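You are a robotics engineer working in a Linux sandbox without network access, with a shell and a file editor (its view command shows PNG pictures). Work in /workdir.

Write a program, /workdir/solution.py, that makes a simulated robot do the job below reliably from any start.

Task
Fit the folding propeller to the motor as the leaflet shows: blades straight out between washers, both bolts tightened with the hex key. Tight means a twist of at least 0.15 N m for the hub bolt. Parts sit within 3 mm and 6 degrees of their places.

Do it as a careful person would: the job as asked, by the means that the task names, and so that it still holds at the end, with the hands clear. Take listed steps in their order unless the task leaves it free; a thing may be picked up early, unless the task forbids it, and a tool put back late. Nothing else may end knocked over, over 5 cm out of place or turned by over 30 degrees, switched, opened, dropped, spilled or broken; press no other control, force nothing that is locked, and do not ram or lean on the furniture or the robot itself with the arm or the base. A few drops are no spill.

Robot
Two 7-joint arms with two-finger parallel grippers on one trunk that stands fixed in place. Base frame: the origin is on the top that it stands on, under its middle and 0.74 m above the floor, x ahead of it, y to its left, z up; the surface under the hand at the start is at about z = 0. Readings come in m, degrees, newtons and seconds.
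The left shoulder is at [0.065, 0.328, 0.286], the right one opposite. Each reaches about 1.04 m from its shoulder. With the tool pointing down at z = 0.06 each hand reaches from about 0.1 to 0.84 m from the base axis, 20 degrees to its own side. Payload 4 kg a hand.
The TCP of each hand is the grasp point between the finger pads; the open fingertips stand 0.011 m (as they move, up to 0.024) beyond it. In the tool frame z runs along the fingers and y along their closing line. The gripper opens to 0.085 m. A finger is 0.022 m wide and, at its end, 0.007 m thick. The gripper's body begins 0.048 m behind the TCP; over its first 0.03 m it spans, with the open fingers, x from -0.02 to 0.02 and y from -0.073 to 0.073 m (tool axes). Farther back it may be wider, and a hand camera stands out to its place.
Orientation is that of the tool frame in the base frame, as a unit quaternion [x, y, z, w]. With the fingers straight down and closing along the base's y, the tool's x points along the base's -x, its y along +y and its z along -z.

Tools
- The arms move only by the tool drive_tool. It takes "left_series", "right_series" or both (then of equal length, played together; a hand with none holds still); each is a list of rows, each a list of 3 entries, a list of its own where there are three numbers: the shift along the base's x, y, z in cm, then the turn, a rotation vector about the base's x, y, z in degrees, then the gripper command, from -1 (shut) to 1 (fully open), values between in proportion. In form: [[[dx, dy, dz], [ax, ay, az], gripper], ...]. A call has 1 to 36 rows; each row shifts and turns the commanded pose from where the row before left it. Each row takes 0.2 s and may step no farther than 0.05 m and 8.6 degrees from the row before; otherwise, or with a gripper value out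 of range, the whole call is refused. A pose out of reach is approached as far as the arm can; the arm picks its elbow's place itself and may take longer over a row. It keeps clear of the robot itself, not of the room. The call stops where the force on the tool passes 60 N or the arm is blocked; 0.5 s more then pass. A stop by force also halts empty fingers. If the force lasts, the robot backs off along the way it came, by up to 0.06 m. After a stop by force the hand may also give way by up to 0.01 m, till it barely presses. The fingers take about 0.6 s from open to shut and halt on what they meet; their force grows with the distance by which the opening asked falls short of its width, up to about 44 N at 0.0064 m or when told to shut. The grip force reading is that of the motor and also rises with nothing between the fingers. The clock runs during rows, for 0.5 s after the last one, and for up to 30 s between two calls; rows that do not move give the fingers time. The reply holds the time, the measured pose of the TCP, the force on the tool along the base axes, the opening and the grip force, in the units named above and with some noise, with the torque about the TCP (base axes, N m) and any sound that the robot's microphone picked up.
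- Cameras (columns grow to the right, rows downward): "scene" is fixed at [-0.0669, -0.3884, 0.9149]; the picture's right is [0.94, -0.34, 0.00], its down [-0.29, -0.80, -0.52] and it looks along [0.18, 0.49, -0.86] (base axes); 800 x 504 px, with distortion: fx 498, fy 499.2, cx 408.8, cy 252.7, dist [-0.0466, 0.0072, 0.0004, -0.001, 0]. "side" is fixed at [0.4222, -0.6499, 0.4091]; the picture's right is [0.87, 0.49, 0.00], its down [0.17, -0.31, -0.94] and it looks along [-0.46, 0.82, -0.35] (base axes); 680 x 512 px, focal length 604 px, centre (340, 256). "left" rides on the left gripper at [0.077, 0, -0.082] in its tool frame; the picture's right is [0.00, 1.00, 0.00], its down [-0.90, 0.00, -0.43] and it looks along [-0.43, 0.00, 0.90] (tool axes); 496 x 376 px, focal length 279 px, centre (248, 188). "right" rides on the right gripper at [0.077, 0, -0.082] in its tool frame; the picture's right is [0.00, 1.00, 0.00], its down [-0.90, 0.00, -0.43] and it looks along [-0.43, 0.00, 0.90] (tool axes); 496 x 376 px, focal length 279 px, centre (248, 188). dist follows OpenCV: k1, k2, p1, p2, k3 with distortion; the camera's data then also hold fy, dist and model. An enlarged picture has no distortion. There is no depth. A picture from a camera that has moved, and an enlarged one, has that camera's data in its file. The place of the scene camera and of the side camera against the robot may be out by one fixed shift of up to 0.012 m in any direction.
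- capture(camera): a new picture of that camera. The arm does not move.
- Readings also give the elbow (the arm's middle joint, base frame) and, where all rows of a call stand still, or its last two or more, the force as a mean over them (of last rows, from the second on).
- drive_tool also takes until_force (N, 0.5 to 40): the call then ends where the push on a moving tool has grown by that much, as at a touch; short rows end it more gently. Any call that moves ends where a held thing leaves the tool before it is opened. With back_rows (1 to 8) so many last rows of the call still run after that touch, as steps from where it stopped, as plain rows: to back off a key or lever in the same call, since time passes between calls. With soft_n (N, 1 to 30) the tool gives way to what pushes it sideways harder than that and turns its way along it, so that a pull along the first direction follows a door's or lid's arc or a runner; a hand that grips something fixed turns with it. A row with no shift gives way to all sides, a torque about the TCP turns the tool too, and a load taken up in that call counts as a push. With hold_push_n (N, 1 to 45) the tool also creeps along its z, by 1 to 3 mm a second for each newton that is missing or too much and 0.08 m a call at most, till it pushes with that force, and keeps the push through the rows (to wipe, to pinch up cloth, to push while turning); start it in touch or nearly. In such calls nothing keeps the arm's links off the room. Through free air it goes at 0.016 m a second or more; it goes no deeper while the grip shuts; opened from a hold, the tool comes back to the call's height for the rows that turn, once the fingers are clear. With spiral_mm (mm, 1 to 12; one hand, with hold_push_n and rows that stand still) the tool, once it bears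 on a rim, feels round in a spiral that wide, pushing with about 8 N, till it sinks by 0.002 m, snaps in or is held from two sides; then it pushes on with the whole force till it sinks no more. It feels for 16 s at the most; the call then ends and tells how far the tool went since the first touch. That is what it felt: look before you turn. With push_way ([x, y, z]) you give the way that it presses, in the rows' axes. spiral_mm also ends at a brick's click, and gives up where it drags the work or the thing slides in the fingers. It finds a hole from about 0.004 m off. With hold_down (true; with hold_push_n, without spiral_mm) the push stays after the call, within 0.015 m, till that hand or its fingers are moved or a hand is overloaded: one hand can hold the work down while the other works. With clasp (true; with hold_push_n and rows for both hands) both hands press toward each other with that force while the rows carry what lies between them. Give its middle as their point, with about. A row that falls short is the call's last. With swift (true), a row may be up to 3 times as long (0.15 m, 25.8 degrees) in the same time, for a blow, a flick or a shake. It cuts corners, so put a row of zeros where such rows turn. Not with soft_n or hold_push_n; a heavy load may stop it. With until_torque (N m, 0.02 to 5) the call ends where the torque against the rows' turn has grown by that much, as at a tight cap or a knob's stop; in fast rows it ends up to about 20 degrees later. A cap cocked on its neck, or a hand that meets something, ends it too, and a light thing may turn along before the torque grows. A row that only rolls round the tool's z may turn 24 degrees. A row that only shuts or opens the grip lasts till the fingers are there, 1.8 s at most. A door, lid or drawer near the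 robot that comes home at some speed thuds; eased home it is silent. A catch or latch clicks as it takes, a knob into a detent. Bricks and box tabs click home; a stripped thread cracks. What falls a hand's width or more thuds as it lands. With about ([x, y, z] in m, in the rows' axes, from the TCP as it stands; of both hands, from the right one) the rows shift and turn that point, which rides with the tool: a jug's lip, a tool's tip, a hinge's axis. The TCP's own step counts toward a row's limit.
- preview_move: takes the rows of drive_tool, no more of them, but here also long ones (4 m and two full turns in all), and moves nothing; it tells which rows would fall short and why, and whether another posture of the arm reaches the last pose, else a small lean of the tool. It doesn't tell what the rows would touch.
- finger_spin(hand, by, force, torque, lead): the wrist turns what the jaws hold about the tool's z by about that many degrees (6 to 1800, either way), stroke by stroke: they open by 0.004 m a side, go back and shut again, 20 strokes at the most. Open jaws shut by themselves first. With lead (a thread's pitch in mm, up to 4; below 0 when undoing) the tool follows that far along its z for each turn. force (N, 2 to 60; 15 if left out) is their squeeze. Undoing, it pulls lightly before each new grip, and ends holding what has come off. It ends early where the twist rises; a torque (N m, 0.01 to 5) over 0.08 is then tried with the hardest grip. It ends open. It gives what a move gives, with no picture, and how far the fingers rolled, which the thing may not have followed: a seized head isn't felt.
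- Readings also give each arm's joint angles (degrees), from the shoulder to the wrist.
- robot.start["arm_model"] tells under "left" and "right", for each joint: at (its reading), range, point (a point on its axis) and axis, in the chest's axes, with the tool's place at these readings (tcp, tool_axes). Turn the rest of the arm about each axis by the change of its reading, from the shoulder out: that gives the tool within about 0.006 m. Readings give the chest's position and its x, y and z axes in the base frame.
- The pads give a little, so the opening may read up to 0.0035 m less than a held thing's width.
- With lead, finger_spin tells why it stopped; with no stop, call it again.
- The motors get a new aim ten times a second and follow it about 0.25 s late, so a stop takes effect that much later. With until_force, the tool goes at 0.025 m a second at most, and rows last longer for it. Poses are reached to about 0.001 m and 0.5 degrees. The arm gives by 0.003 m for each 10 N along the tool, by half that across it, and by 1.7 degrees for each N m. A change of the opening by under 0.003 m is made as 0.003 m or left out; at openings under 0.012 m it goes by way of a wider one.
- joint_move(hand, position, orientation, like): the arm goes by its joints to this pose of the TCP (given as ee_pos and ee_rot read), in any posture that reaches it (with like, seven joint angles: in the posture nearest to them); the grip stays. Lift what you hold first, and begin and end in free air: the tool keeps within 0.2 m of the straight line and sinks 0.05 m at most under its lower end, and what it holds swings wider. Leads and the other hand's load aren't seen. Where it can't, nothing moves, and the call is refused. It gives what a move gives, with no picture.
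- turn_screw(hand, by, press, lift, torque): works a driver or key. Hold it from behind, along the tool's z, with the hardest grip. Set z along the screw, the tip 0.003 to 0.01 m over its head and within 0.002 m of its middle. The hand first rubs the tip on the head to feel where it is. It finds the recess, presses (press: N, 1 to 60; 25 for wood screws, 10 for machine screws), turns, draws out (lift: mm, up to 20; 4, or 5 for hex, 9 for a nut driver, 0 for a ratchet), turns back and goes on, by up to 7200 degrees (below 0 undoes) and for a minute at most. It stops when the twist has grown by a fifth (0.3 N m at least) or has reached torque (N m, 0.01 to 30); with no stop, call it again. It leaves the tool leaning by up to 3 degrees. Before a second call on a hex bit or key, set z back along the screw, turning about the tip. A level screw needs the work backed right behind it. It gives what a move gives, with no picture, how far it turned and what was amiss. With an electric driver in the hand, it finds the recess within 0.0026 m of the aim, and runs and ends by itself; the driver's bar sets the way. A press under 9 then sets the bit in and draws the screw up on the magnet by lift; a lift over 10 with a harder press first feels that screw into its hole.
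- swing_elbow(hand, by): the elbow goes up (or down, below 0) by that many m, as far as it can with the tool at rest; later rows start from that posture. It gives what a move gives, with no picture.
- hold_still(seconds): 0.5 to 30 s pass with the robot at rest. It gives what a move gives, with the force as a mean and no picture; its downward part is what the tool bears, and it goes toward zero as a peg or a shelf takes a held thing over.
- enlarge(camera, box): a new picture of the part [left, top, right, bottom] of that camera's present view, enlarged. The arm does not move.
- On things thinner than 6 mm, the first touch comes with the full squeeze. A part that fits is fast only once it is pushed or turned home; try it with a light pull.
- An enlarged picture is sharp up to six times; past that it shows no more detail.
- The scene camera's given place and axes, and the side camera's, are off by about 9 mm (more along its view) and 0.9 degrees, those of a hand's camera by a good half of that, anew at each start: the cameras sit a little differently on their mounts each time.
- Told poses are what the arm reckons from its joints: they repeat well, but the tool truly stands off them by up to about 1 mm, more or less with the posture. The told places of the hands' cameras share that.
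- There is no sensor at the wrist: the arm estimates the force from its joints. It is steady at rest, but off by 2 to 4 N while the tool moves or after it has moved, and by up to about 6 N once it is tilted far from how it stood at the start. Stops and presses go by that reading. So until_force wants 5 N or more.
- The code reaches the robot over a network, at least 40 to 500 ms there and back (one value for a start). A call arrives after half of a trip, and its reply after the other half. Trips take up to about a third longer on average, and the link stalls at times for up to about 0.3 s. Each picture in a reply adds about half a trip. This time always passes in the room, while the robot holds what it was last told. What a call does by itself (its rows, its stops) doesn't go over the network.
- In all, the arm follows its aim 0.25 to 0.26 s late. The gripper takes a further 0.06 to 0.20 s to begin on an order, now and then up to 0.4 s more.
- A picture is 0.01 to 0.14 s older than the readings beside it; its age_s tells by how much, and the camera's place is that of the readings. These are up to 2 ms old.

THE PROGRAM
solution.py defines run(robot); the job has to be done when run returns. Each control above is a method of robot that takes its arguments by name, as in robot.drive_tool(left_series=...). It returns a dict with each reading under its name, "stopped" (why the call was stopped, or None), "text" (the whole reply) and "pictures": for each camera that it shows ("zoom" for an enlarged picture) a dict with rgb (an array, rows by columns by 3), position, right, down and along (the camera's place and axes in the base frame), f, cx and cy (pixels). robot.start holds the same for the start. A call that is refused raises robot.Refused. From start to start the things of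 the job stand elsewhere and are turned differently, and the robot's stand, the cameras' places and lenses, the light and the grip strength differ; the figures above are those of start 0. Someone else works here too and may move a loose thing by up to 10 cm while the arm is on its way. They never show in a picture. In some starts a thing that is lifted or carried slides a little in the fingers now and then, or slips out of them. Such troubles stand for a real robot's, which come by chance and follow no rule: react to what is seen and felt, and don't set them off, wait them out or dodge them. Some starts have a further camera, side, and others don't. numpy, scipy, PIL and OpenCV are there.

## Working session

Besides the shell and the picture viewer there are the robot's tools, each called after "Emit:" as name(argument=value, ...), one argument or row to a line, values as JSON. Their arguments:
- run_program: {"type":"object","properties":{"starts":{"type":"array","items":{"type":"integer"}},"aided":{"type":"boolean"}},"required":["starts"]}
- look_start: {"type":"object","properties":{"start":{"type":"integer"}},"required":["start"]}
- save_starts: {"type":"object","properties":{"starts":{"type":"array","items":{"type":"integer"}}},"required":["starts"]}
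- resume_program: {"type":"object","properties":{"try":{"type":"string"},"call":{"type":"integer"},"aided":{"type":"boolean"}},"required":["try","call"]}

Start 0 reads:
time: 0.0
left_ee_pos: [0.366, 0.2788, 0.3303]
left_ee_rot: [-0.001, 1.0, -0.001, 0.001]
left_ft_force: [0.0, 0.0, 0.0]
left_moment: [0.0, 0.0, 0.0]
left_finger_gap: 0.0853
left_grasp_force: 0.0
left_joint angles: [117.4, -33.6, 70.1, 103.4, 31.3, 89.3, 128.7]
left_elbow: [0.1728, 0.528, 0.6401]
right_ee_pos: [0.3765, 0.0035, 0.2713]
right_ee_rot: [0.0, 1.0, 0.0, 0.0]
right_ft_force: [0.0, 0.0, 0.0]
right_moment: [0.0, 0.0, 0.0]
right_finger_gap: 0.0853
right_grasp_force: 0.0
right_joint angles: [46.2, 22.3, -0.2, 85.1, 0.1, 72.5, 133.6]
right_elbow: [0.1738, -0.218, 0.6749]
chest position: [0.0, -0.0004, 0.2857]
chest axes: [[1.0, 0.0004, 0.0], [-0.0004, 1.0, 0.0], [0.0, 0.0, 1.0]]
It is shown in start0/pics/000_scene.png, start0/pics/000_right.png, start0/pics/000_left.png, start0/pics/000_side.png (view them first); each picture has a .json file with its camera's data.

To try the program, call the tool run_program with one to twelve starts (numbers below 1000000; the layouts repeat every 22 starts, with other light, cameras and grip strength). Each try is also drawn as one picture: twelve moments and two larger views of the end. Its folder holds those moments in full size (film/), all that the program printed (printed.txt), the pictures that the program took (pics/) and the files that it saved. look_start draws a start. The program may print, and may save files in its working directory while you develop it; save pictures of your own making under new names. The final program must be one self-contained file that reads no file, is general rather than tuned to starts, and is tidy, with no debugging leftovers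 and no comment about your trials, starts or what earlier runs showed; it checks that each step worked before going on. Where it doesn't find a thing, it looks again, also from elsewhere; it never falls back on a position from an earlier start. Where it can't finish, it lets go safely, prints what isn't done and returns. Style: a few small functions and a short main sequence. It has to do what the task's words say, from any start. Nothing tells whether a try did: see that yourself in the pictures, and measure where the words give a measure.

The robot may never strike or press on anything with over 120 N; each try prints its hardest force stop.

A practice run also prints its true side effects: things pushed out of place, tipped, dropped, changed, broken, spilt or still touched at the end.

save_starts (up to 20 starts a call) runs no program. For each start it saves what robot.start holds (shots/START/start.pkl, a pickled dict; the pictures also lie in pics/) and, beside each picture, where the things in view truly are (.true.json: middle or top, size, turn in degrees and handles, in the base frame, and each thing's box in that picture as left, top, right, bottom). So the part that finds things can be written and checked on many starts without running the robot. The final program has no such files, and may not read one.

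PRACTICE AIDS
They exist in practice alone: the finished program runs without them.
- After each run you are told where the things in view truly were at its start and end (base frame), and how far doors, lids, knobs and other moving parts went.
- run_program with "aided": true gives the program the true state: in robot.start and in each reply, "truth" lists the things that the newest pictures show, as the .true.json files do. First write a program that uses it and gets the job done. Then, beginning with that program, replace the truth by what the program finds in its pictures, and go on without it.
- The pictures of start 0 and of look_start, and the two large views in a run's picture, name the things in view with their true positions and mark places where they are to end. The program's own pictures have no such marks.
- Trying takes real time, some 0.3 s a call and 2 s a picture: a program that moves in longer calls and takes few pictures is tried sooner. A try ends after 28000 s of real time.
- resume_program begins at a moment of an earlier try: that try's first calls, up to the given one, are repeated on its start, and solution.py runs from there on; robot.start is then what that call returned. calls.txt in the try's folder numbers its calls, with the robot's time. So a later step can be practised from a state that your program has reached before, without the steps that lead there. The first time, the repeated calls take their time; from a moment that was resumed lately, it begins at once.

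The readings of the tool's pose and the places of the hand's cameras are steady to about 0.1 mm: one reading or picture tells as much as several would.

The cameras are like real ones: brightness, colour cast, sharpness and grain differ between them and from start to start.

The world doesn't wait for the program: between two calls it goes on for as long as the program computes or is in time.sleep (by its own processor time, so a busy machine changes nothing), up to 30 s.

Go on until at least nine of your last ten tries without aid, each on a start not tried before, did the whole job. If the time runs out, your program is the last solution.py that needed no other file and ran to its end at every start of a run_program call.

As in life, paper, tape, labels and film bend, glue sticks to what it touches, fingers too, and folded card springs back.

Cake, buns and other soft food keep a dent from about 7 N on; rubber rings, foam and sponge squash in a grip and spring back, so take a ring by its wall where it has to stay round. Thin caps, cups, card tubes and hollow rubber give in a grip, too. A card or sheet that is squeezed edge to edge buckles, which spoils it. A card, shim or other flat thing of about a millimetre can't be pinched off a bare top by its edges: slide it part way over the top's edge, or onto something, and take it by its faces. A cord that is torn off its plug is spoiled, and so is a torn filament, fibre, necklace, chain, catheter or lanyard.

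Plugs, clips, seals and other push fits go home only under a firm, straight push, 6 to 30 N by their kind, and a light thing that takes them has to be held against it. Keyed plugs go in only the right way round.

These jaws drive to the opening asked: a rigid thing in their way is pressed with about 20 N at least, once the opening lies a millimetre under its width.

```bash
cd /workdir; ls -laR . | head -50; nproc; free -g; python3 -c "import cv2, scipy, numpy; print(cv2.__version__, scipy.__version__, numpy.__version__)"
```

```text
.:
total 16
drwxr-xr-x  4 agent agent 4096 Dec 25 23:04 .
drwxr-xr-x 22 root  root  4096 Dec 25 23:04 ..
drwxr-xr-x  2 agent agent 4096 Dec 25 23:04 pics
drwxr-xr-x  3 agent agent 4096 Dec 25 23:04 start0

./pics:
total 8
drwxr-xr-x 2 agent agent 4096 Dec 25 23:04 .
drwxr-xr-x 4 agent agent 4096 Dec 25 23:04 ..

./start0:
total 12
drwxr-xr-x 3 agent agent 4096 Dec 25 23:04 .
drwxr-xr-x 4 agent agent 4096 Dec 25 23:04 ..
drwxr-xr-x 2 agent agent 4096 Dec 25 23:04 pics

./start0/pics:
total 1516
drwxr-xr-x 2 agent agent   4096 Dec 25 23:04 .
drwxr-xr-x 3 agent agent   4096 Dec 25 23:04 ..
-rw-r--r-- 1 agent agent    197 Jan  1  1970 000_left.json
-rw-r--r-- 1 agent agent 244214 Jan  1  1970 000_left.png
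-rw-r--r-- 1 agent agent    194 Jan  1  1970 000_right.json
-rw-r--r-- 1 agent agent 276279 Jan  1  1970 000_right.png
-rw-r--r-- 1 agent agent    278 Jan  1  1970 000_scene.json
-rw-r--r-- 1 agent agent 524000 Jan  1  1970 000_scene.png
-rw-r--r-- 1 agent agent    196 Jan  1  1970 000_side.json
-rw-r--r-- 1 agent agent 475658 Jan  1  1970 000_side.png
2
               total        used        free      shared  buff/cache   available
Mem:               3           0           3           0           0           3
Swap:              0           0           0
4.12.0 1.16.1 2.3.5
```

View /workdir/start0/pics/000_scene.png

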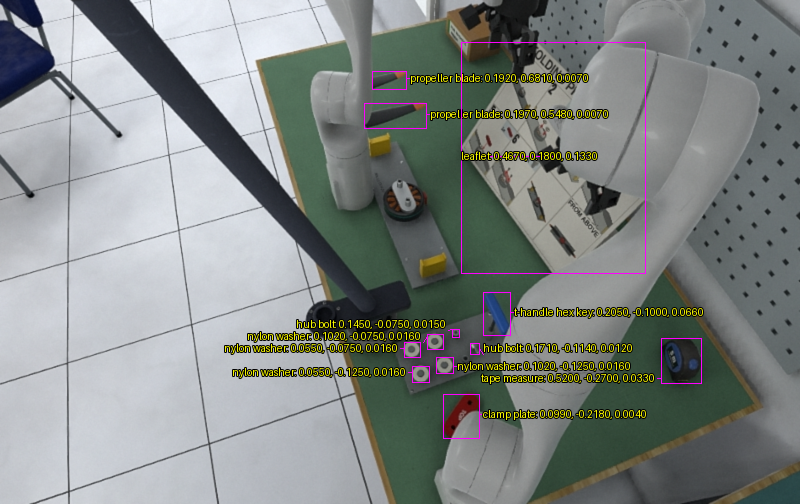

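View /workdir/start0/pics/000_right.png

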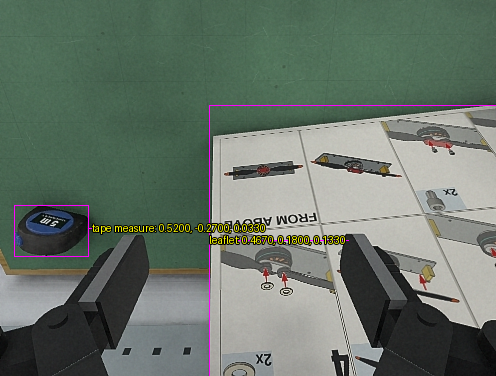

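View /workdir/start0/pics/000_left.png

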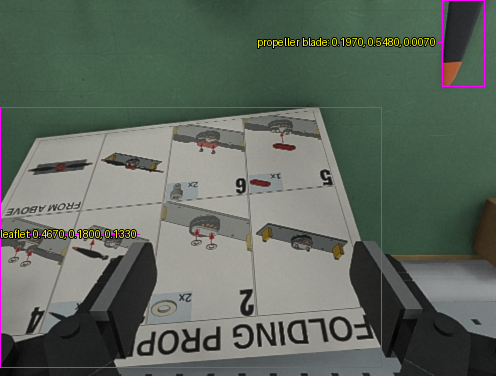

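View /workdir/start0/pics/000_side.png

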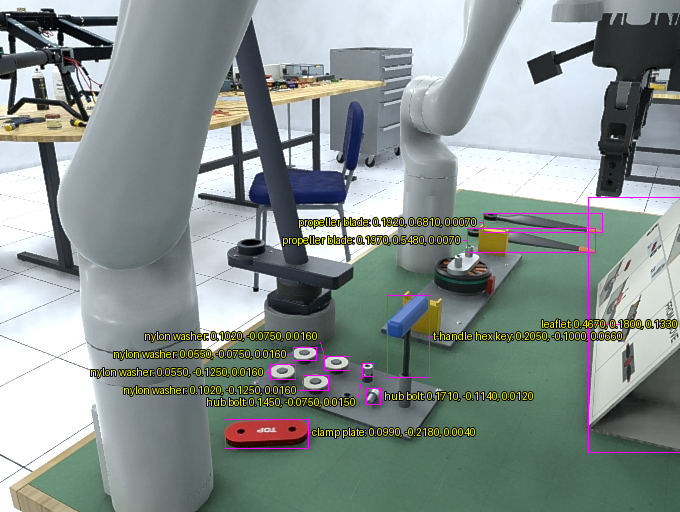

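Emit:
save_starts(
  starts=[0,1,2,3,4,5,6,7,8,9,10,11,12,13,14,15,16,17,18,19],
)

```text
shots/0: start.pkl, pics/000_scene.true.json, pics/000_right.true.json, pics/000_left.true.json, pics/000_side.true.json
shots/1: start.pkl, pics/000_scene.true.json, pics/000_right.true.json, pics/000_left.true.json, pics/000_side.true.json
shots/2: start.pkl, pics/000_scene.true.json, pics/000_right.true.json, pics/000_left.true.json, pics/000_side.true.json
shots/3: start.pkl, pics/000_scene.true.json, pics/000_right.true.json, pics/000_left.true.json, pics/000_side.true.json
shots/4: start.pkl, pics/000_scene.true.json, pics/000_right.true.json, pics/000_left.true.json, pics/000_side.true.json
shots/5: start.pkl, pics/000_scene.true.json, pics/000_right.true.json, pics/000_left.true.json, pics/000_side.true.json
shots/6: start.pkl, pics/000_scene.true.json, pics/000_right.true.json, pics/000_left.true.json, pics/000_side.true.json
shots/7: start.pkl, pics/000_scene.true.json, pics/000_right.true.json, pics/000_left.true.json, pics/000_side.true.json
shots/8: start.pkl, pics/000_scene.true.json, pics/000_right.true.json, pics/000_left.true.json, pics/000_side.true.json
shots/9: start.pkl, pics/000_scene.true.json, pics/000_right.true.json, pics/000_left.true.json, pics/000_side.true.json
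shots/10: start.pkl, pics/000_scene.true.json, pics/000_right.true.json, pics/000_left.true.json, pics/000_side.true.json
shots/11: start.pkl, pics/000_scene.true.json, pics/000_right.true.json, pics/000_left.true.json, pics/000_side.true.json
shots/12: start.pkl, pics/000_scene.true.json, pics/000_right.true.json, pics/000_left.true.json, pics/000_side.true.json
shots/13: start.pkl, pics/000_scene.true.json, pics/000_right.true.json, pics/000_left.true.json, pics/000_side.true.json
shots/14: start.pkl, pics/000_scene.true.json, pics/000_right.true.json, pics/000_left.true.json, pics/000_side.true.json
shots/15: start.pkl, pics/000_scene.true.json, pics/000_right.true.json, pics/000_left.true.json, pics/000_side.true.json
shots/16: start.pkl, pics/000_scene.true.json, pics/000_right.true.json, pics/000_left.true.json, pics/000_side.true.json
shots/17: start.pkl, pics/000_scene.true.json, pics/000_right.true.json, pics/000_left.true.json, pics/000_side.true.json
shots/18: start.pkl, pics/000_scene.true.json, pics/000_right.true.json, pics/000_left.true.json, pics/000_side.true.json
shots/19: start.pkl, pics/000_scene.true.json, pics/000_right.true.json, pics/000_left.true.json, pics/000_side.true.json
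```

```bash
cd /workdir; cat start0/pics/*.json; ls -R shots | head -40
```

```text
{"position": [0.2896, 0.2789, 0.4117], "right": [-0.0017, 1.0, -0.0011], "down": [0.9017, 0.0019, 0.4325], "along": [0.4325, -0.0002, -0.9017], "f": 278.6, "cx": 248.0, "cy": 188.0, "age_s": 0.025}{"position": [0.2998, 0.0039, 0.3524], "right": [-0.0013, 1.0, 0.0011], "down": [0.9021, 0.0007, 0.4316], "along": [0.4316, 0.0015, -0.9021], "f": 278.6, "cx": 248.0, "cy": 188.0, "age_s": 0.02}{"position": [-0.0669, -0.3884, 0.9149], "right": [0.9403, -0.3404, 0.0], "down": [-0.2913, -0.8045, -0.5177], "along": [0.1762, 0.4867, -0.8556], "f": 498.0, "cx": 408.8, "cy": 252.7, "fy": 499.2, "dist": [-0.0466, 0.0072, 0.0004, -0.001, 0], "model": "radial", "age_s": 0.023}{"position": [0.4222, -0.6499, 0.4091], "right": [0.8717, 0.49, 0.0], "down": [0.1727, -0.3072, -0.9358], "along": [-0.4585, 0.8158, -0.3524], "f": 603.5, "cx": 340.0, "cy": 256.0, "age_s": 0.039}shots:
0
1
10
11
12
13
14
15
16
17
18
19
2
3
4
5
6
7
8
9

shots/0:
pics
start.pkl

shots/0/pics:
000_left.json
000_left.png
000_left.true.json
000_right.json
000_right.png
000_right.true.json
000_scene.json
000_scene.png
000_scene.true.json
000_side.json
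000_side.png
000_side.true.json
```

```bash
cd /workdir; cat shots/0/pics/000_scene.true.json; echo; python3 -c "
import pickle
s=pickle.load(open('shots/0/start.pkl','rb'))
for k,v in s.items():
    if k=='pictures':
        for c,p in v.items(): print(c,{a:(b if a!='rgb' else b.shape) for a,b in p.items()})
    else: print(k,':',v)
"
```

```text
{"time_s": 0.0, "things": [{"name": "propeller blade", "centre": [0.197, 0.548, 0.007], "size": [0.251, 0.042, 0.013], "yaw": 4.0, "tilt": 0, "foot_top_z": [0.0, 0.014], "box": [364, 103, 426, 128]}, {"name": "nylon washer", "centre": [0.055, -0.075, 0.016], "size": [0.03, 0.03, 0.002], "yaw": -90.0, "tilt": 0, "foot_top_z": [0.015, 0.018], "box": [404, 342, 420, 357]}, {"name": "nylon washer", "centre": [0.102, -0.075, 0.016], "size": [0.03, 0.03, 0.002], "yaw": -90.0, "tilt": 0, "foot_top_z": [0.015, 0.018], "box": [427, 334, 443, 349]}, {"name": "propeller blade", "centre": [0.192, 0.681, 0.007], "size": [0.251, 0.042, 0.013], "yaw": 6.0, "tilt": 0, "foot_top_z": [0.0, 0.014], "box": [372, 71, 406, 89]}, {"name": "nylon washer", "centre": [0.055, -0.125, 0.016], "size": [0.03, 0.03, 0.002], "yaw": -90.0, "tilt": 0, "foot_top_z": [0.015, 0.018], "box": [412, 366, 429, 382]}, {"name": "nylon washer", "centre": [0.102, -0.125, 0.016], "size": [0.03, 0.03, 0.002], "yaw": -90.0, "tilt": 0, "foot_top_z": [0.015, 0.018], "box": [436, 357, 453, 373]}, {"name": "clamp plate", "centre": [0.099, -0.218, 0.004], "size": [0.087, 0.034, 0.008], "yaw": -146.0, "tilt": 0, "foot_top_z": [0.0, 0.008], "box": [443, 394, 479, 438]}, {"name": "hub bolt", "centre": [0.145, -0.075, 0.015], "size": [0.013, 0.013, 0.02], "yaw": -90.0, "tilt": 0, "foot_top_z": [0.005, 0.025], "box": [452, 329, 459, 337]}, {"name": "hub bolt", "centre": [0.171, -0.114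, 0.012], "size": [0.013, 0.013, 0.02], "yaw": -83.0, "tilt": 90, "foot_top_z": [0.005, 0.018], "box": [470, 343, 479, 354]}, {"name": "t-handle hex key", "centre": [0.205, -0.1, 0.066], "size": [0.08, 0.018, 0.122], "yaw": -90.0, "tilt": 0, "foot_top_z": [0.005, 0.127], "box": [483, 292, 510, 335]}, {"name": "leaflet", "centre": [0.467, 0.18, 0.133], "size": [0.42, 0.193, 0.265], "yaw": -84.0, "tilt": 0, "foot_top_z": [0.0, 0.265], "box": [461, 42, 645, 273]}, {"name": "tape measure", "centre": [0.52, -0.27, 0.033], "size": [0.072, 0.032, 0.067], "yaw": -107.0, "tilt": 1, "foot_top_z": [0.0, 0.067], "box": [661, 338, 701, 383]}]}
stopped : None
text : time: 0.0
left_ee_pos: [0.366, 0.2788, 0.3303]
left_ee_rot: [-0.001, 1.0, -0.001, 0.001]
left_ft_force: [0.0, 0.0, 0.0]
left_moment: [0.0, 0.0, 0.0]
left_finger_gap: 0.0853
left_grasp_force: 0.0
left_joint angles: [117.4, -33.6, 70.1, 103.4, 31.3, 89.3, 128.7]
left_elbow: [0.1728, 0.528, 0.6401]
right_ee_pos: [0.3765, 0.0035, 0.2713]
right_ee_rot: [0.0, 1.0, 0.0, 0.0]
right_ft_force: [0.0, 0.0, 0.0]
right_moment: [0.0, 0.0, 0.0]
right_finger_gap: 0.0853
right_grasp_force: 0.0
right_joint angles: [46.2, 22.3, -0.2, 85.1, 0.1, 72.5, 133.6]
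right_elbow: [0.1738, -0.218, 0.6749]
chest position: [0.0, -0.0004, 0.2857]
chest axes: [[1.0, 0.0004, 0.0], [-0.0004, 1.0, 0.0], [0.0, 0.0, 1.0]]
time : 0.0
left_ee_pos : [0.366, 0.2788, 0.3303]
left_ee_rot : [-0.001, 1.0, -0.001, 0.001]
left_ft_force : [0.0, 0.0, 0.0]
left_moment : [0.0, 0.0, 0.0]
left_finger_gap : 0.0853
left_grasp_force : 0.0
left_joint angles : [117.4, -33.6, 70.1, 103.4, 31.3, 89.3, 128.7]
left_elbow : [0.1728, 0.528, 0.6401]
right_ee_pos : [0.3765, 0.0035, 0.2713]
right_ee_rot : [0.0, 1.0, 0.0, 0.0]
right_ft_force : [0.0, 0.0, 0.0]
right_moment : [0.0, 0.0, 0.0]
right_finger_gap : 0.0853
right_grasp_force : 0.0
right_joint angles : [46.2, 22.3, -0.2, 85.1, 0.1, 72.5, 133.6]
right_elbow : [0.1738, -0.218, 0.6749]
chest position : [0.0, -0.0004, 0.2857]
chest axes : [[1.0, 0.0004, 0.0], [-0.0004, 1.0, 0.0], [0.0, 0.0, 1.0]]
scene {'position': array([-0.0669, -0.3884,  0.9149]), 'right': array([ 0.9403, -0.3404,  0.    ]), 'down': array([-0.2913, -0.8045, -0.5177]), 'along': array([ 0.1762,  0.4867, -0.8556]), 'f': 498.0, 'cx': 408.8, 'cy': 252.7, 'fy': 499.2, 'dist': array([-0.0466,  0.0072,  0.0004, -0.001 ,  0.    ]), 'model': 'radial', 'age_s': 0.023, 'rgb': (504, 800, 3)}
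right {'position': array([0.2998, 0.0039, 0.3524]), 'right': array([-0.0013,  1.    ,  0.0011]), 'down': array([9.021e-01, 7.000e-04, 4.316e-01]), 'along': array([ 0.4316,  0.0015, -0.9021]), 'f': 278.6, 'cx': 248.0, 'cy': 188.0, 'age_s': 0.02, 'rgb': (376, 496, 3)}
left {'position': array([0.2896, 0.2789, 0.4117]), 'right': array([-0.0017,  1.    , -0.0011]), 'down': array([0.9017, 0.0019, 0.4325]), 'along': array([ 4.325e-01, -2.000e-04, -9.017e-01]), 'f': 278.6, 'cx': 248.0, 'cy': 188.0, 'age_s': 0.025, 'rgb': (376, 496, 3)}
side {'position': array([ 0.4222, -0.6499,  0.4091]), 'right': array([0.8717, 0.49  , 0.    ]), 'down': array([ 0.1727, -0.3072, -0.9358]), 'along': array([-0.4585,  0.8158, -0.3524]), 'f': 603.5, 'cx': 340.0, 'cy': 256.0, 'age_s': 0.039, 'rgb': (512, 680, 3)}
arm_model : {'left': {'at': [117.4, -33.62, 70.08, 103.39, 31.34, 89.33, 128.72], 'range': [[-175.0, 175.0], [-126.0, 126.0], [-175.0, 175.0], [2.0, 145.0], [-175.0, 175.0], [-117.0, 117.0], [-175.0, 175.0]], 'point': [[0.06, 0.33, -0.1283], [0.0648, 0.3275, 0.0], [0.124, 0.428, 0.1752], [0.1734, 0.528, 0.3537], [0.2997, 0.362, 0.3551], [0.3658, 0.2793, 0.3541], [0.3659, 0.2788, 0.1867]], 'axis': [[0.0, 0.0, -1.0], [0.8878, -0.4602, 0.0], [0.2548, 0.4915, 0.8327], [0.6628, 0.5383, -0.5205], [0.626, -0.7798, -0.0093], [0.7798, 0.626, -0.0004], [0.0012, -0.0022, -1.0]], 'slides': [False, False, False, False, False, False, False], 'tcp': [0.3661, 0.2785, 0.0446], 'tool_axes': [[-1.0, -0.0006, -0.0012], [-0.0006, 1.0, -0.0022], [0.0012, -0.0022, -1.0]]}, 'right': {'at': [46.22, 22.29, -0.17, 85.15, 0.07, 72.53, 133.6], 'range': [[-175.0, 175.0], [-126.0, 126.0], [-175.0, 175.0], [2.0, 145.0], [-175.0, 175.0], [-117.0, 117.0], [-175.0, 175.0]], 'point': [[0.06, -0.33, -0.1283], [0.0639, -0.3337,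 0.0], [0.1237, -0.2805, 0.1947], [0.1743, -0.2185, 0.3894], [0.3068, -0.0701, 0.3269], [0.3764, 0.0032, 0.2952], [0.3763, 0.0034, 0.1277]], 'axis': [[0.0, 0.0, 1.0], [-0.722, 0.6918, 0.0], [-0.2624, -0.2739, -0.9253], [-0.724, 0.6898, 0.0012], [-0.6579, -0.691, 0.2997], [-0.7243, 0.6895, 0.0], [-0.0004, -0.0004, 1.0]], 'slides': [False, False, False, False, False, False, False], 'tcp': [0.3764, 0.0035, -0.0143], 'tool_axes': [[-1.0, 0.0, -0.0004], [0.0, 1.0, 0.0004], [0.0004, 0.0004, -1.0]]}}
```

```bash
cd /workdir; python3 -c "
import cv2, numpy as np
ims=[cv2.imread(f'shots/{i}/pics/000_scene.png') for i in range(20)]
print([i.shape for i in ims])
for k in range(2):
    s=[cv2.resize(i,(640,403)) for i in ims[k*9:k*9+9]]
    cv2.imwrite(f'/tmp/m{k}.png',np.vstack([np.hstack(s[r*3:r*3+3]) for r in range(3)]))
"; ls shots/*/pics/000_side.png | wc -l
```

```text
[(504, 800, 3), (504, 800, 3), (504, 800, 3), (504, 800, 3), (504, 800, 3), (504, 800, 3), (504, 800, 3), (504, 800, 3), (504, 800, 3), (504, 800, 3), (504, 800, 3), (504, 800, 3), (504, 800, 3), (504, 800, 3), (504, 800, 3), (504, 800, 3), (504, 800, 3), (504, 800, 3), (504, 800, 3), (504, 800, 3)]
20
```

View /tmp/m0.png

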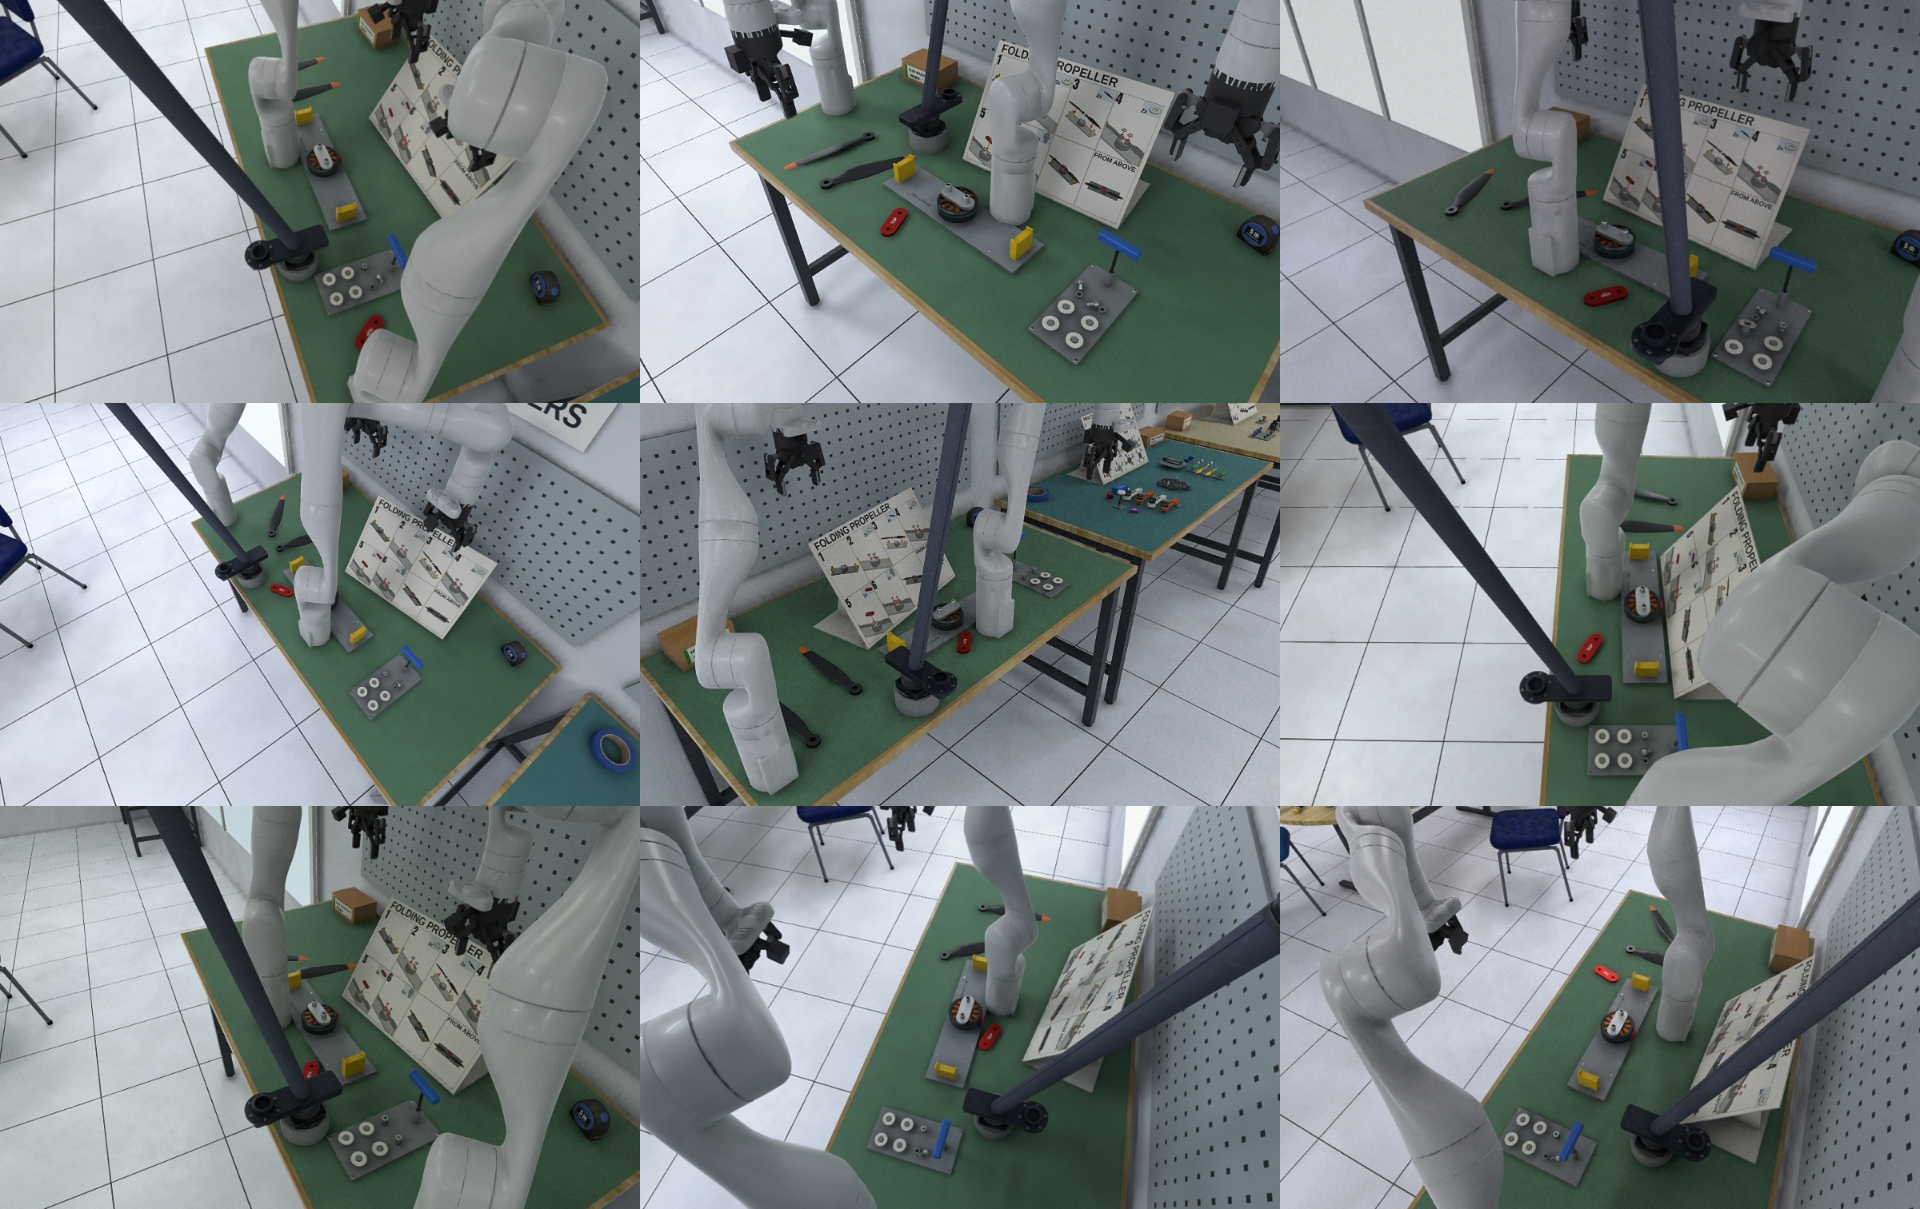

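```bash
cd /workdir; python3 -c "
import json,glob,pickle
for i in range(20):
    T={}
    for f in glob.glob(f'shots/{i}/pics/*.true.json'):
        for t in json.load(open(f))['things']:
            T[(t['name'],tuple(t['centre']))]=t
    s=pickle.load(open(f'shots/{i}/start.pkl','rb'))
    print('==',i, s['left_ee_pos'],s['right_ee_pos'],s['chest position'],s['pictures']['scene']['position'],s['pictures']['side']['position'])
    for k in sorted(T):
        t=T[k]
        if i<3 or 'washer' not in t['name']: print('  ',t['name'],t['centre'],t['size'] if i<3 else '',t['yaw'],t['tilt'])
"
```

```text
== 0 [0.366, 0.2788, 0.3303] [0.3765, 0.0035, 0.2713] [0.0, -0.0004, 0.2857] [-0.0669 -0.3884  0.9149] [ 0.4222 -0.6499  0.4091]
   clamp plate [0.099, -0.218, 0.004] [0.087, 0.034, 0.008] -146.0 0
   hub bolt [0.145, -0.075, 0.015] [0.013, 0.013, 0.02] -90.0 0
   hub bolt [0.171, -0.114, 0.012] [0.013, 0.013, 0.02] -83.0 90
   leaflet [0.467, 0.18, 0.133] [0.42, 0.193, 0.265] -84.0 0
   nylon washer [0.055, -0.125, 0.016] [0.03, 0.03, 0.002] -90.0 0
   nylon washer [0.055, -0.075, 0.016] [0.03, 0.03, 0.002] -90.0 0
   nylon washer [0.102, -0.125, 0.016] [0.03, 0.03, 0.002] -90.0 0
   nylon washer [0.102, -0.075, 0.016] [0.03, 0.03, 0.002] -90.0 0
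   propeller blade [0.192, 0.681, 0.007] [0.251, 0.042, 0.013] 6.0 0
   propeller blade [0.197, 0.548, 0.007] [0.251, 0.042, 0.013] 4.0 0
   t-handle hex key [0.205, -0.1, 0.066] [0.08, 0.018, 0.122] -90.0 0
   tape measure [0.52, -0.27, 0.033] [0.072, 0.032, 0.067] -107.0 1
== 1 [0.0667, 0.6797, 0.3195] [0.376, 0.0152, 0.2864] [-0.0001, -0.0001, 0.2857] [0.6976 0.8164 0.7408] [ 0.7404 -0.5192  0.3219]
   clamp plate [0.262, 0.17, 0.004] [0.087, 0.034, 0.008] -158.0 0
   hub bolt [0.137, 0.566, 0.012] [0.013, 0.013, 0.02] 32.0 90
   hub bolt [0.158, 0.605, 0.012] [0.013, 0.013, 0.02] -40.0 90
   nylon washer [0.198, 0.575, 0.016] [0.03, 0.03, 0.002] 90.0 0
   nylon washer [0.198, 0.625, 0.016] [0.03, 0.03, 0.002] 90.0 0
   nylon washer [0.245, 0.575, 0.016] [0.03, 0.03, 0.002] 90.0 0
   nylon washer [0.245, 0.625, 0.016] [0.03, 0.03, 0.002] 90.0 0
   propeller blade [0.184, -0.017, 0.007] [0.251, 0.042, 0.013] 163.0 0
   propeller blade [0.203, -0.157, 0.007] [0.251, 0.042, 0.013] -12.0 0
   t-handle hex key [0.095, 0.6, 0.066] [0.08, 0.018, 0.122] 90.0 0
   tape measure [-0.22, 0.77, 0.033] [0.072, 0.032, 0.067] 73.0 1
== 2 [0.3696, 0.5734, 0.331] [0.3721, 0.0563, 0.3418] [0.0003, -0.0, 0.2856] [-0.5051 -0.2591  0.6491] [ 0.2655 -0.577   0.3999]
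   clamp plate [0.032, 0.178, 0.004] [0.087, 0.034, 0.008] 147.0 0
   hub bolt [0.145, -0.125, 0.015] [0.013, 0.013, 0.02] -90.0 0
   hub bolt [0.168, -0.077, 0.012] [0.013, 0.013, 0.02] 68.0 90
   leaflet [0.39, 0.186, 0.133] [0.42, 0.193, 0.265] -94.0 0
   nylon washer [0.055, -0.125, 0.016] [0.03, 0.03, 0.002] -90.0 0
   nylon washer [0.055, -0.075, 0.016] [0.03, 0.03, 0.002] -90.0 0
   nylon washer [0.102, -0.125, 0.016] [0.03, 0.03, 0.002] -90.0 0
   nylon washer [0.122, -0.071, 0.012] [0.03, 0.03, 0.002] -87.0 22
   propeller blade [0.135, 0.707, 0.007] [0.251, 0.042, 0.013] 24.0 0
   propeller blade [0.226, 0.511, 0.007] [0.251, 0.042, 0.013] -34.0 0
   t-handle hex key [0.205, -0.1, 0.066] [0.08, 0.018, 0.122] -90.0 0
   washer carton [0.545, 0.755, 0.035] [0.15, 0.1, 0.07] -86.0 0
== 3 [0.457, -0.0507, 0.3751] [0.409, -0.4349, 0.3324] [0.0, 0.0, 0.2858] [-0.1957 -0.7327  0.9924] [-0.7774  0.7012  0.735 ]
   clamp plate [0.056, -0.119, 0.004]  -58.0 0
   hub bolt [0.145, -0.575, 0.015]  -90.0 0
   hub bolt [0.164, -0.625, 0.012]  -15.0 90
   leaflet [0.431, -0.37, 0.133]  -78.0 0
   propeller blade [0.245, 0.218, 0.007]  47.0 0
   propeller blade [0.262, 0.03, 0.007]  -13.0 0
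   t-handle hex key [0.205, -0.6, 0.066]  -90.0 0
== 4 [0.4565, -0.0551, 0.3752] [0.0648, -0.8011, 0.3032] [-0.0001, -0.0001, 0.2859] [-0.6922  0.5564  0.8488] [ 0.4245 -0.3563  1.1379]
   clamp plate [0.065, -0.225, 0.004]  126.0 0
   hub bolt [0.145, -0.625, 0.015]  -90.0 0
   hub bolt [0.145, -0.575, 0.015]  -90.0 0
   leaflet [0.364, -0.221, 0.133]  -78.0 0
   propeller blade [0.177, 0.234, 0.007]  1.0 0
   propeller blade [0.238, 0.077, 0.007]  0.0 0
   t-handle hex key [0.205, -0.6, 0.066]  -90.0 0
== 5 [0.387, 0.4473, 0.3387] [0.3761, 0.0142, 0.3069] [0.0001, -0.0002, 0.2858] [ 0.041  -0.3225  0.8979] [-0.5681 -0.3451  0.4081]
   clamp plate [0.025, 0.141, 0.004]  59.0 0
   hub bolt [0.145, -0.075, 0.015]  -90.0 0
   hub bolt [0.149, -0.107, 0.011]  100.0 89
   leaflet [0.315, 0.222, 0.133]  -90.0 0
   propeller blade [0.173, 0.7, 0.007]  158.0 0
   propeller blade [0.174, 0.548, 0.007]  -1.0 0
   t-handle hex key [0.205, -0.1, 0.066]  -90.0 0
   tape measure [0.52, -0.27, 0.033]  -107.0 1
== 6 [0.404, 0.4794, 0.3511] [0.3761, 0.0032, 0.2887] [0.0001, 0.0, 0.2857] [-0.1781 -0.4582  0.7386] [ 0.3584 -0.9911  0.3972]
   clamp plate [0.061, 0.11, 0.004]  -128.0 0
   hub bolt [0.145, -0.125, 0.015]  -90.0 0
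   hub bolt [0.145, -0.075, 0.015]  -90.0 0
   leaflet [0.39, 0.14, 0.133]  -82.0 0
   propeller blade [0.155, 0.616, 0.007]  -31.0 0
   propeller blade [0.26, 0.471, 0.007]  -8.0 0
   t-handle hex key [0.205, -0.1, 0.066]  -90.0 0
   tape measure [0.52, -0.27, 0.033]  -107.0 1
== 7 [0.4584, -0.0366, 0.3754] [0.4238, -0.6215, 0.2751] [0.0, -0.0, 0.2858] [0.0129 0.2237 0.9136] [ 0.2305 -1.1418  0.4777]
   clamp plate [0.063, -0.21, 0.004]  -107.0 0
   hub bolt [0.139, 0.126, 0.012]  37.0 90
   hub bolt [0.155, 0.075, 0.015]  90.0 0
   propeller blade [0.097, -0.687, 0.007]  -177.0 0
   propeller blade [0.176, -0.504, 0.007]  -148.0 0
== 8 [0.538, -0.0787, 0.2904] [0.437, -0.5596, 0.3402] [0.0, -0.0001, 0.2857] [-0.0192  0.297   0.8686] [0.7286 0.8516 0.4856]
   clamp plate [0.314, -0.44, 0.004]  -15.0 0
   hub bolt [0.184, 0.12, 0.012]  23.0 90
   hub bolt [0.205, 0.075, 0.015]  90.0 0
   propeller blade [0.176, -0.569, 0.007]  177.0 0
   propeller blade [0.226, -0.736, 0.007]  -50.0 0
== 9 [0.369, 0.0743, 0.3647] [0.3724, -0.2687, 0.3328] [-0.0002, 0.0, 0.2858] [ 1.0176 -0.9007  1.0332] [ 1.0236 -1.2897  0.3915]
   clamp plate [0.324, -0.004, 0.004]  -25.0 0
   hub bolt [0.205, 0.125, 0.015]  90.0 0
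   hub bolt [0.205, 0.175, 0.015]  90.0 0
   propeller blade [0.175, -0.471, 0.007]  -169.0 0
   propeller blade [0.183, -0.648, 0.007]  168.0 0
   t-handle hex key [0.145, 0.15, 0.066]  90.0 0
== 10 [0.4487, 0.441, 0.3235] [0.3763, 0.0054, 0.3614] [-0.0, 0.0, 0.2858] [-0.3892 -0.3431  0.7984] [ 0.3392 -0.6982  0.3777]
   clamp plate [0.121, -0.232, 0.004]  165.0 0
   hub bolt [0.145, -0.125, 0.015]  -90.0 0
   hub bolt [0.145, -0.075, 0.015]  -90.0 0
   leaflet [0.451, 0.159, 0.133]  -86.0 0
   propeller blade [0.146, 0.569, 0.007]  2.0 0
   propeller blade [0.157, 0.712, 0.007]  21.0 0
   t-handle hex key [0.205, -0.1, 0.066]  -90.0 0
== 11 [0.4594, -0.0143, 0.375] [0.0627, -0.6765, 0.3629] [0.0, -0.0002, 0.2859] [ 0.4968 -0.9439  0.6914] [-0.4749 -1.3224  0.5103]
   clamp plate [0.051, -0.1, 0.004]  -8.0 0
   hub bolt [0.145, -0.625, 0.015]  -90.0 0
   hub bolt [0.169, -0.566, 0.012]  40.0 90
   leaflet [0.397, -0.249, 0.133]  -90.0 0
   propeller blade [0.22, 0.236, 0.007]  48.0 0
   propeller blade [0.234, 0.07, 0.007]  5.0 0
   t-handle hex key [0.205, -0.6, 0.066]  -90.0 0
== 12 [0.4573, -0.0486, 0.375] [0.4193, -0.5562, 0.2733] [-0.0001, 0.0002, 0.2856] [0.0104 0.2225 0.9641] [ 0.5612 -0.4353  1.4239]
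   clamp plate [0.251, -0.201, 0.004]  96.0 0
   hub bolt [0.142, 0.123, 0.012]  73.0 90
   hub bolt [0.155, 0.075, 0.015]  90.0 0
   propeller blade [0.004, -0.683, 0.007]  -171.0 0
   propeller blade [0.136, -0.569, 0.007]  -176.0 0
== 13 [0.543, -0.0091, 0.3039] [0.445, -0.442, 0.3599] [0.0, -0.0001, 0.2857] [0.4881 0.4652 0.6219] [ 0.3683 -1.5299  0.4504]
   clamp plate [0.265, -0.094, 0.004]  -36.0 0
   hub bolt [0.134, 0.076, 0.012]  143.0 90
   hub bolt [0.138, 0.115, 0.012]  156.0 90
   propeller blade [0.19, -0.524, 0.007]  154.0 0
   propeller blade [0.212, -0.679, 0.007]  -160.0 0
== 14 [0.3862, 0.5265, 0.3484] [0.373, 0.0461, 0.3348] [0.0002, 0.0001, 0.2858] [-0.1145 -0.2447  0.9231] [-0.351  -0.8376  0.6428]
   clamp plate [0.043, 0.181, 0.004]  -101.0 0
   hub bolt [0.145, -0.125, 0.015]  -90.0 0
   hub bolt [0.145, -0.075, 0.015]  -90.0 0
   leaflet [0.388, 0.144, 0.133]  -89.0 0
   propeller blade [0.123, 0.591, 0.007]  -6.0 0
   propeller blade [0.212, 0.494, 0.007]  -172.0 0
   t-handle hex key [0.205, -0.1, 0.066]  -90.0 0
== 15 [0.4244, 0.5083, 0.2991] [0.3755, -0.0194, 0.3622] [0.0, 0.0001, 0.2858] [-0.4739 -0.1378  0.8591] [-1.1814 -0.7658  0.6369]
   clamp plate [0.077, -0.203, 0.004]  -171.0 0
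   hub bolt [0.145, -0.125, 0.015]  -90.0 0
   hub bolt [0.145, -0.075, 0.015]  -90.0 0
   leaflet [0.381, 0.258, 0.133]  -111.0 0
   propeller blade [0.114, 0.56, 0.007]  -4.0 0
   propeller blade [0.126, 0.738, 0.007]  112.0 0
   t-handle hex key [0.205, -0.1, 0.066]  -90.0 0
   tape measure [0.52, -0.27, 0.033]  -107.0 1
== 16 [0.062, 0.677, 0.3454] [0.3703, 0.0682, 0.3722] [0.0001, -0.0, 0.2858] [0.6999 0.6995 0.8159] [0.0978 1.1103 0.4274]
   clamp plate [0.162, 0.514, 0.004]  164.0 0
   hub bolt [0.155, 0.575, 0.015]  90.0 0
   hub bolt [0.155, 0.625, 0.015]  90.0 0
   propeller blade [0.085, -0.175, 0.007]  -152.0 0
   propeller blade [0.204, 0.012, 0.007]  -158.0 0
   t-handle hex key [0.095, 0.6, 0.066]  90.0 0
   tape measure [-0.22, 0.77, 0.033]  73.0 1
== 17 [0.4507, 0.6111, 0.314] [0.3724, 0.0535, 0.3219] [0.0001, -0.0, 0.2858] [-0.1242 -0.472   0.8064] [-0.5286 -0.8568  0.4964]
   clamp plate [0.208, 0.027, 0.004]  -138.0 0
   hub bolt [0.145, -0.125, 0.015]  -90.0 0
   hub bolt [0.145, -0.075, 0.015]  -90.0 0
   leaflet [0.374, 0.343, 0.133]  -74.0 0
   propeller blade [0.076, 0.54, 0.007]  -19.0 0
   propeller blade [0.119, 0.742, 0.007]  127.0 0
   t-handle hex key [0.205, -0.1, 0.066]  -90.0 0
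== 18 [0.2079, 0.7818, 0.3005] [0.3728, 0.049, 0.2836] [0.0002, -0.0001, 0.2859] [0.4192 0.9546 0.8449] [0.1573 1.2203 0.373 ]
   clamp plate [0.263, 0.457, 0.004]  -57.0 0
   hub bolt [0.155, 0.575, 0.015]  90.0 0
   hub bolt [0.155, 0.625, 0.015]  90.0 0
   propeller blade [0.073, -0.189, 0.007]  167.0 0
   propeller blade [0.204, 0.003, 0.007]  -146.0 0
   t-handle hex key [0.095, 0.6, 0.066]  90.0 0
== 19 [0.3952, 0.4186, 0.3708] [0.376, 0.018, 0.3361] [-0.0001, 0.0, 0.2857] [0.6264 0.7509 0.8327] [0.9731 1.186  0.5383]
   clamp plate [0.322, 0.248, 0.004]  113.0 0
   hub bolt [0.205, 0.525, 0.015]  90.0 0
   hub bolt [0.205, 0.575, 0.015]  90.0 0
   propeller blade [0.128, -0.219, 0.007]  -173.0 0
   propeller blade [0.158, -0.124, 0.007]  -4.0 0
   t-handle hex key [0.145, 0.55, 0.066]  90.0 0
```

View /tmp/m1.png

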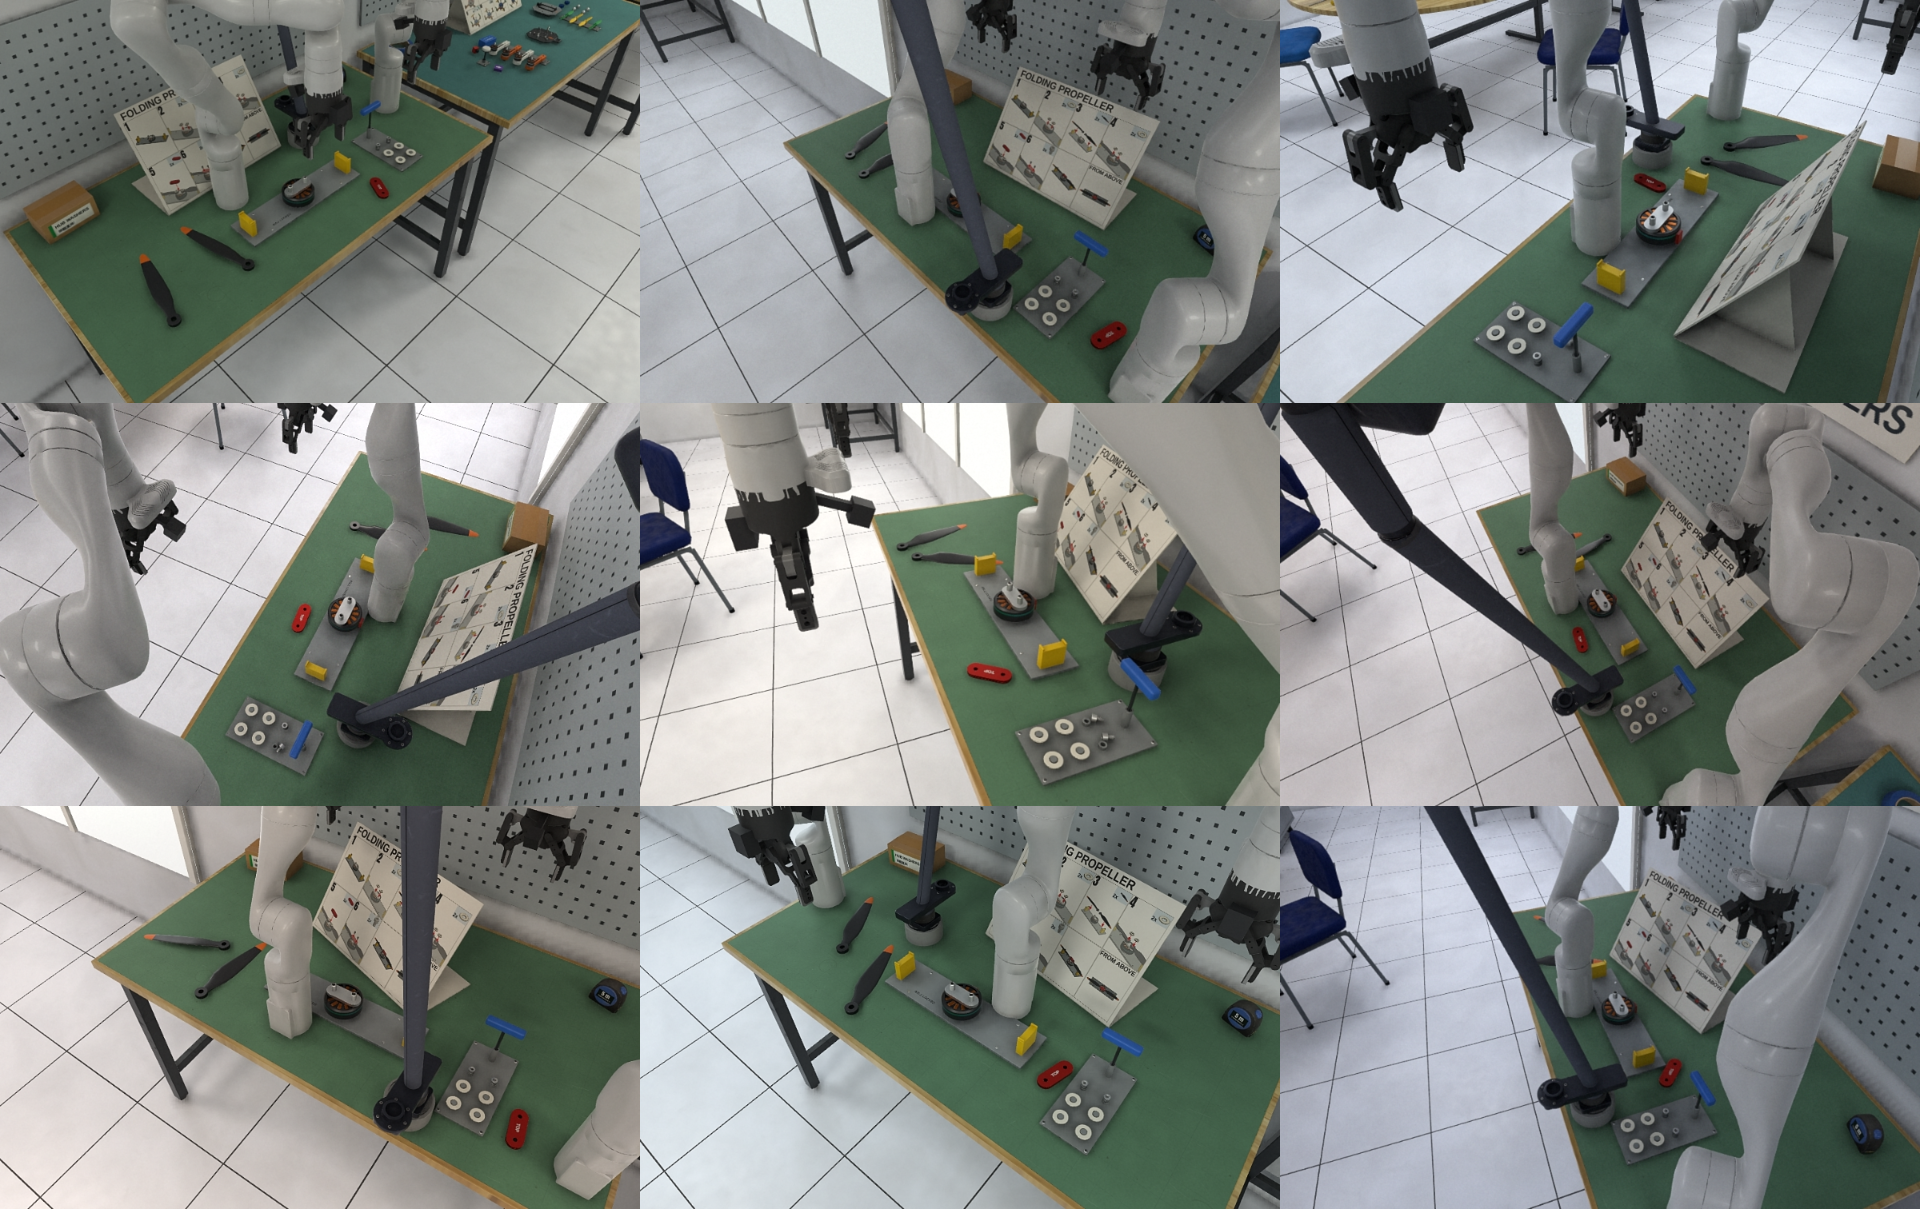

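```bash
cd /workdir; cat > solution.py <<'E'
def run(robot):
    r=robot.enlarge(camera="scene", box=[380,40,700,300])
    print(r['text'])
    r=robot.enlarge(camera="scene", box=[400,70,540,200])
    r=robot.enlarge(camera="scene", box=[520,90,680,220])
    r=robot.enlarge(camera="scene", box=[400,160,540,270])
    r=robot.enlarge(camera="scene", box=[500,170,660,290])
    r=robot.enlarge(camera="scene", box=[350,215,450,295])
    r=robot.enlarge(camera="scene", box=[480,280,640,460])
    for k,v in r['pictures'].items(): print(k,{a:(b if a!='rgb' else b.shape) for a,b in v.items()})
E
```

```text
(no output)
```

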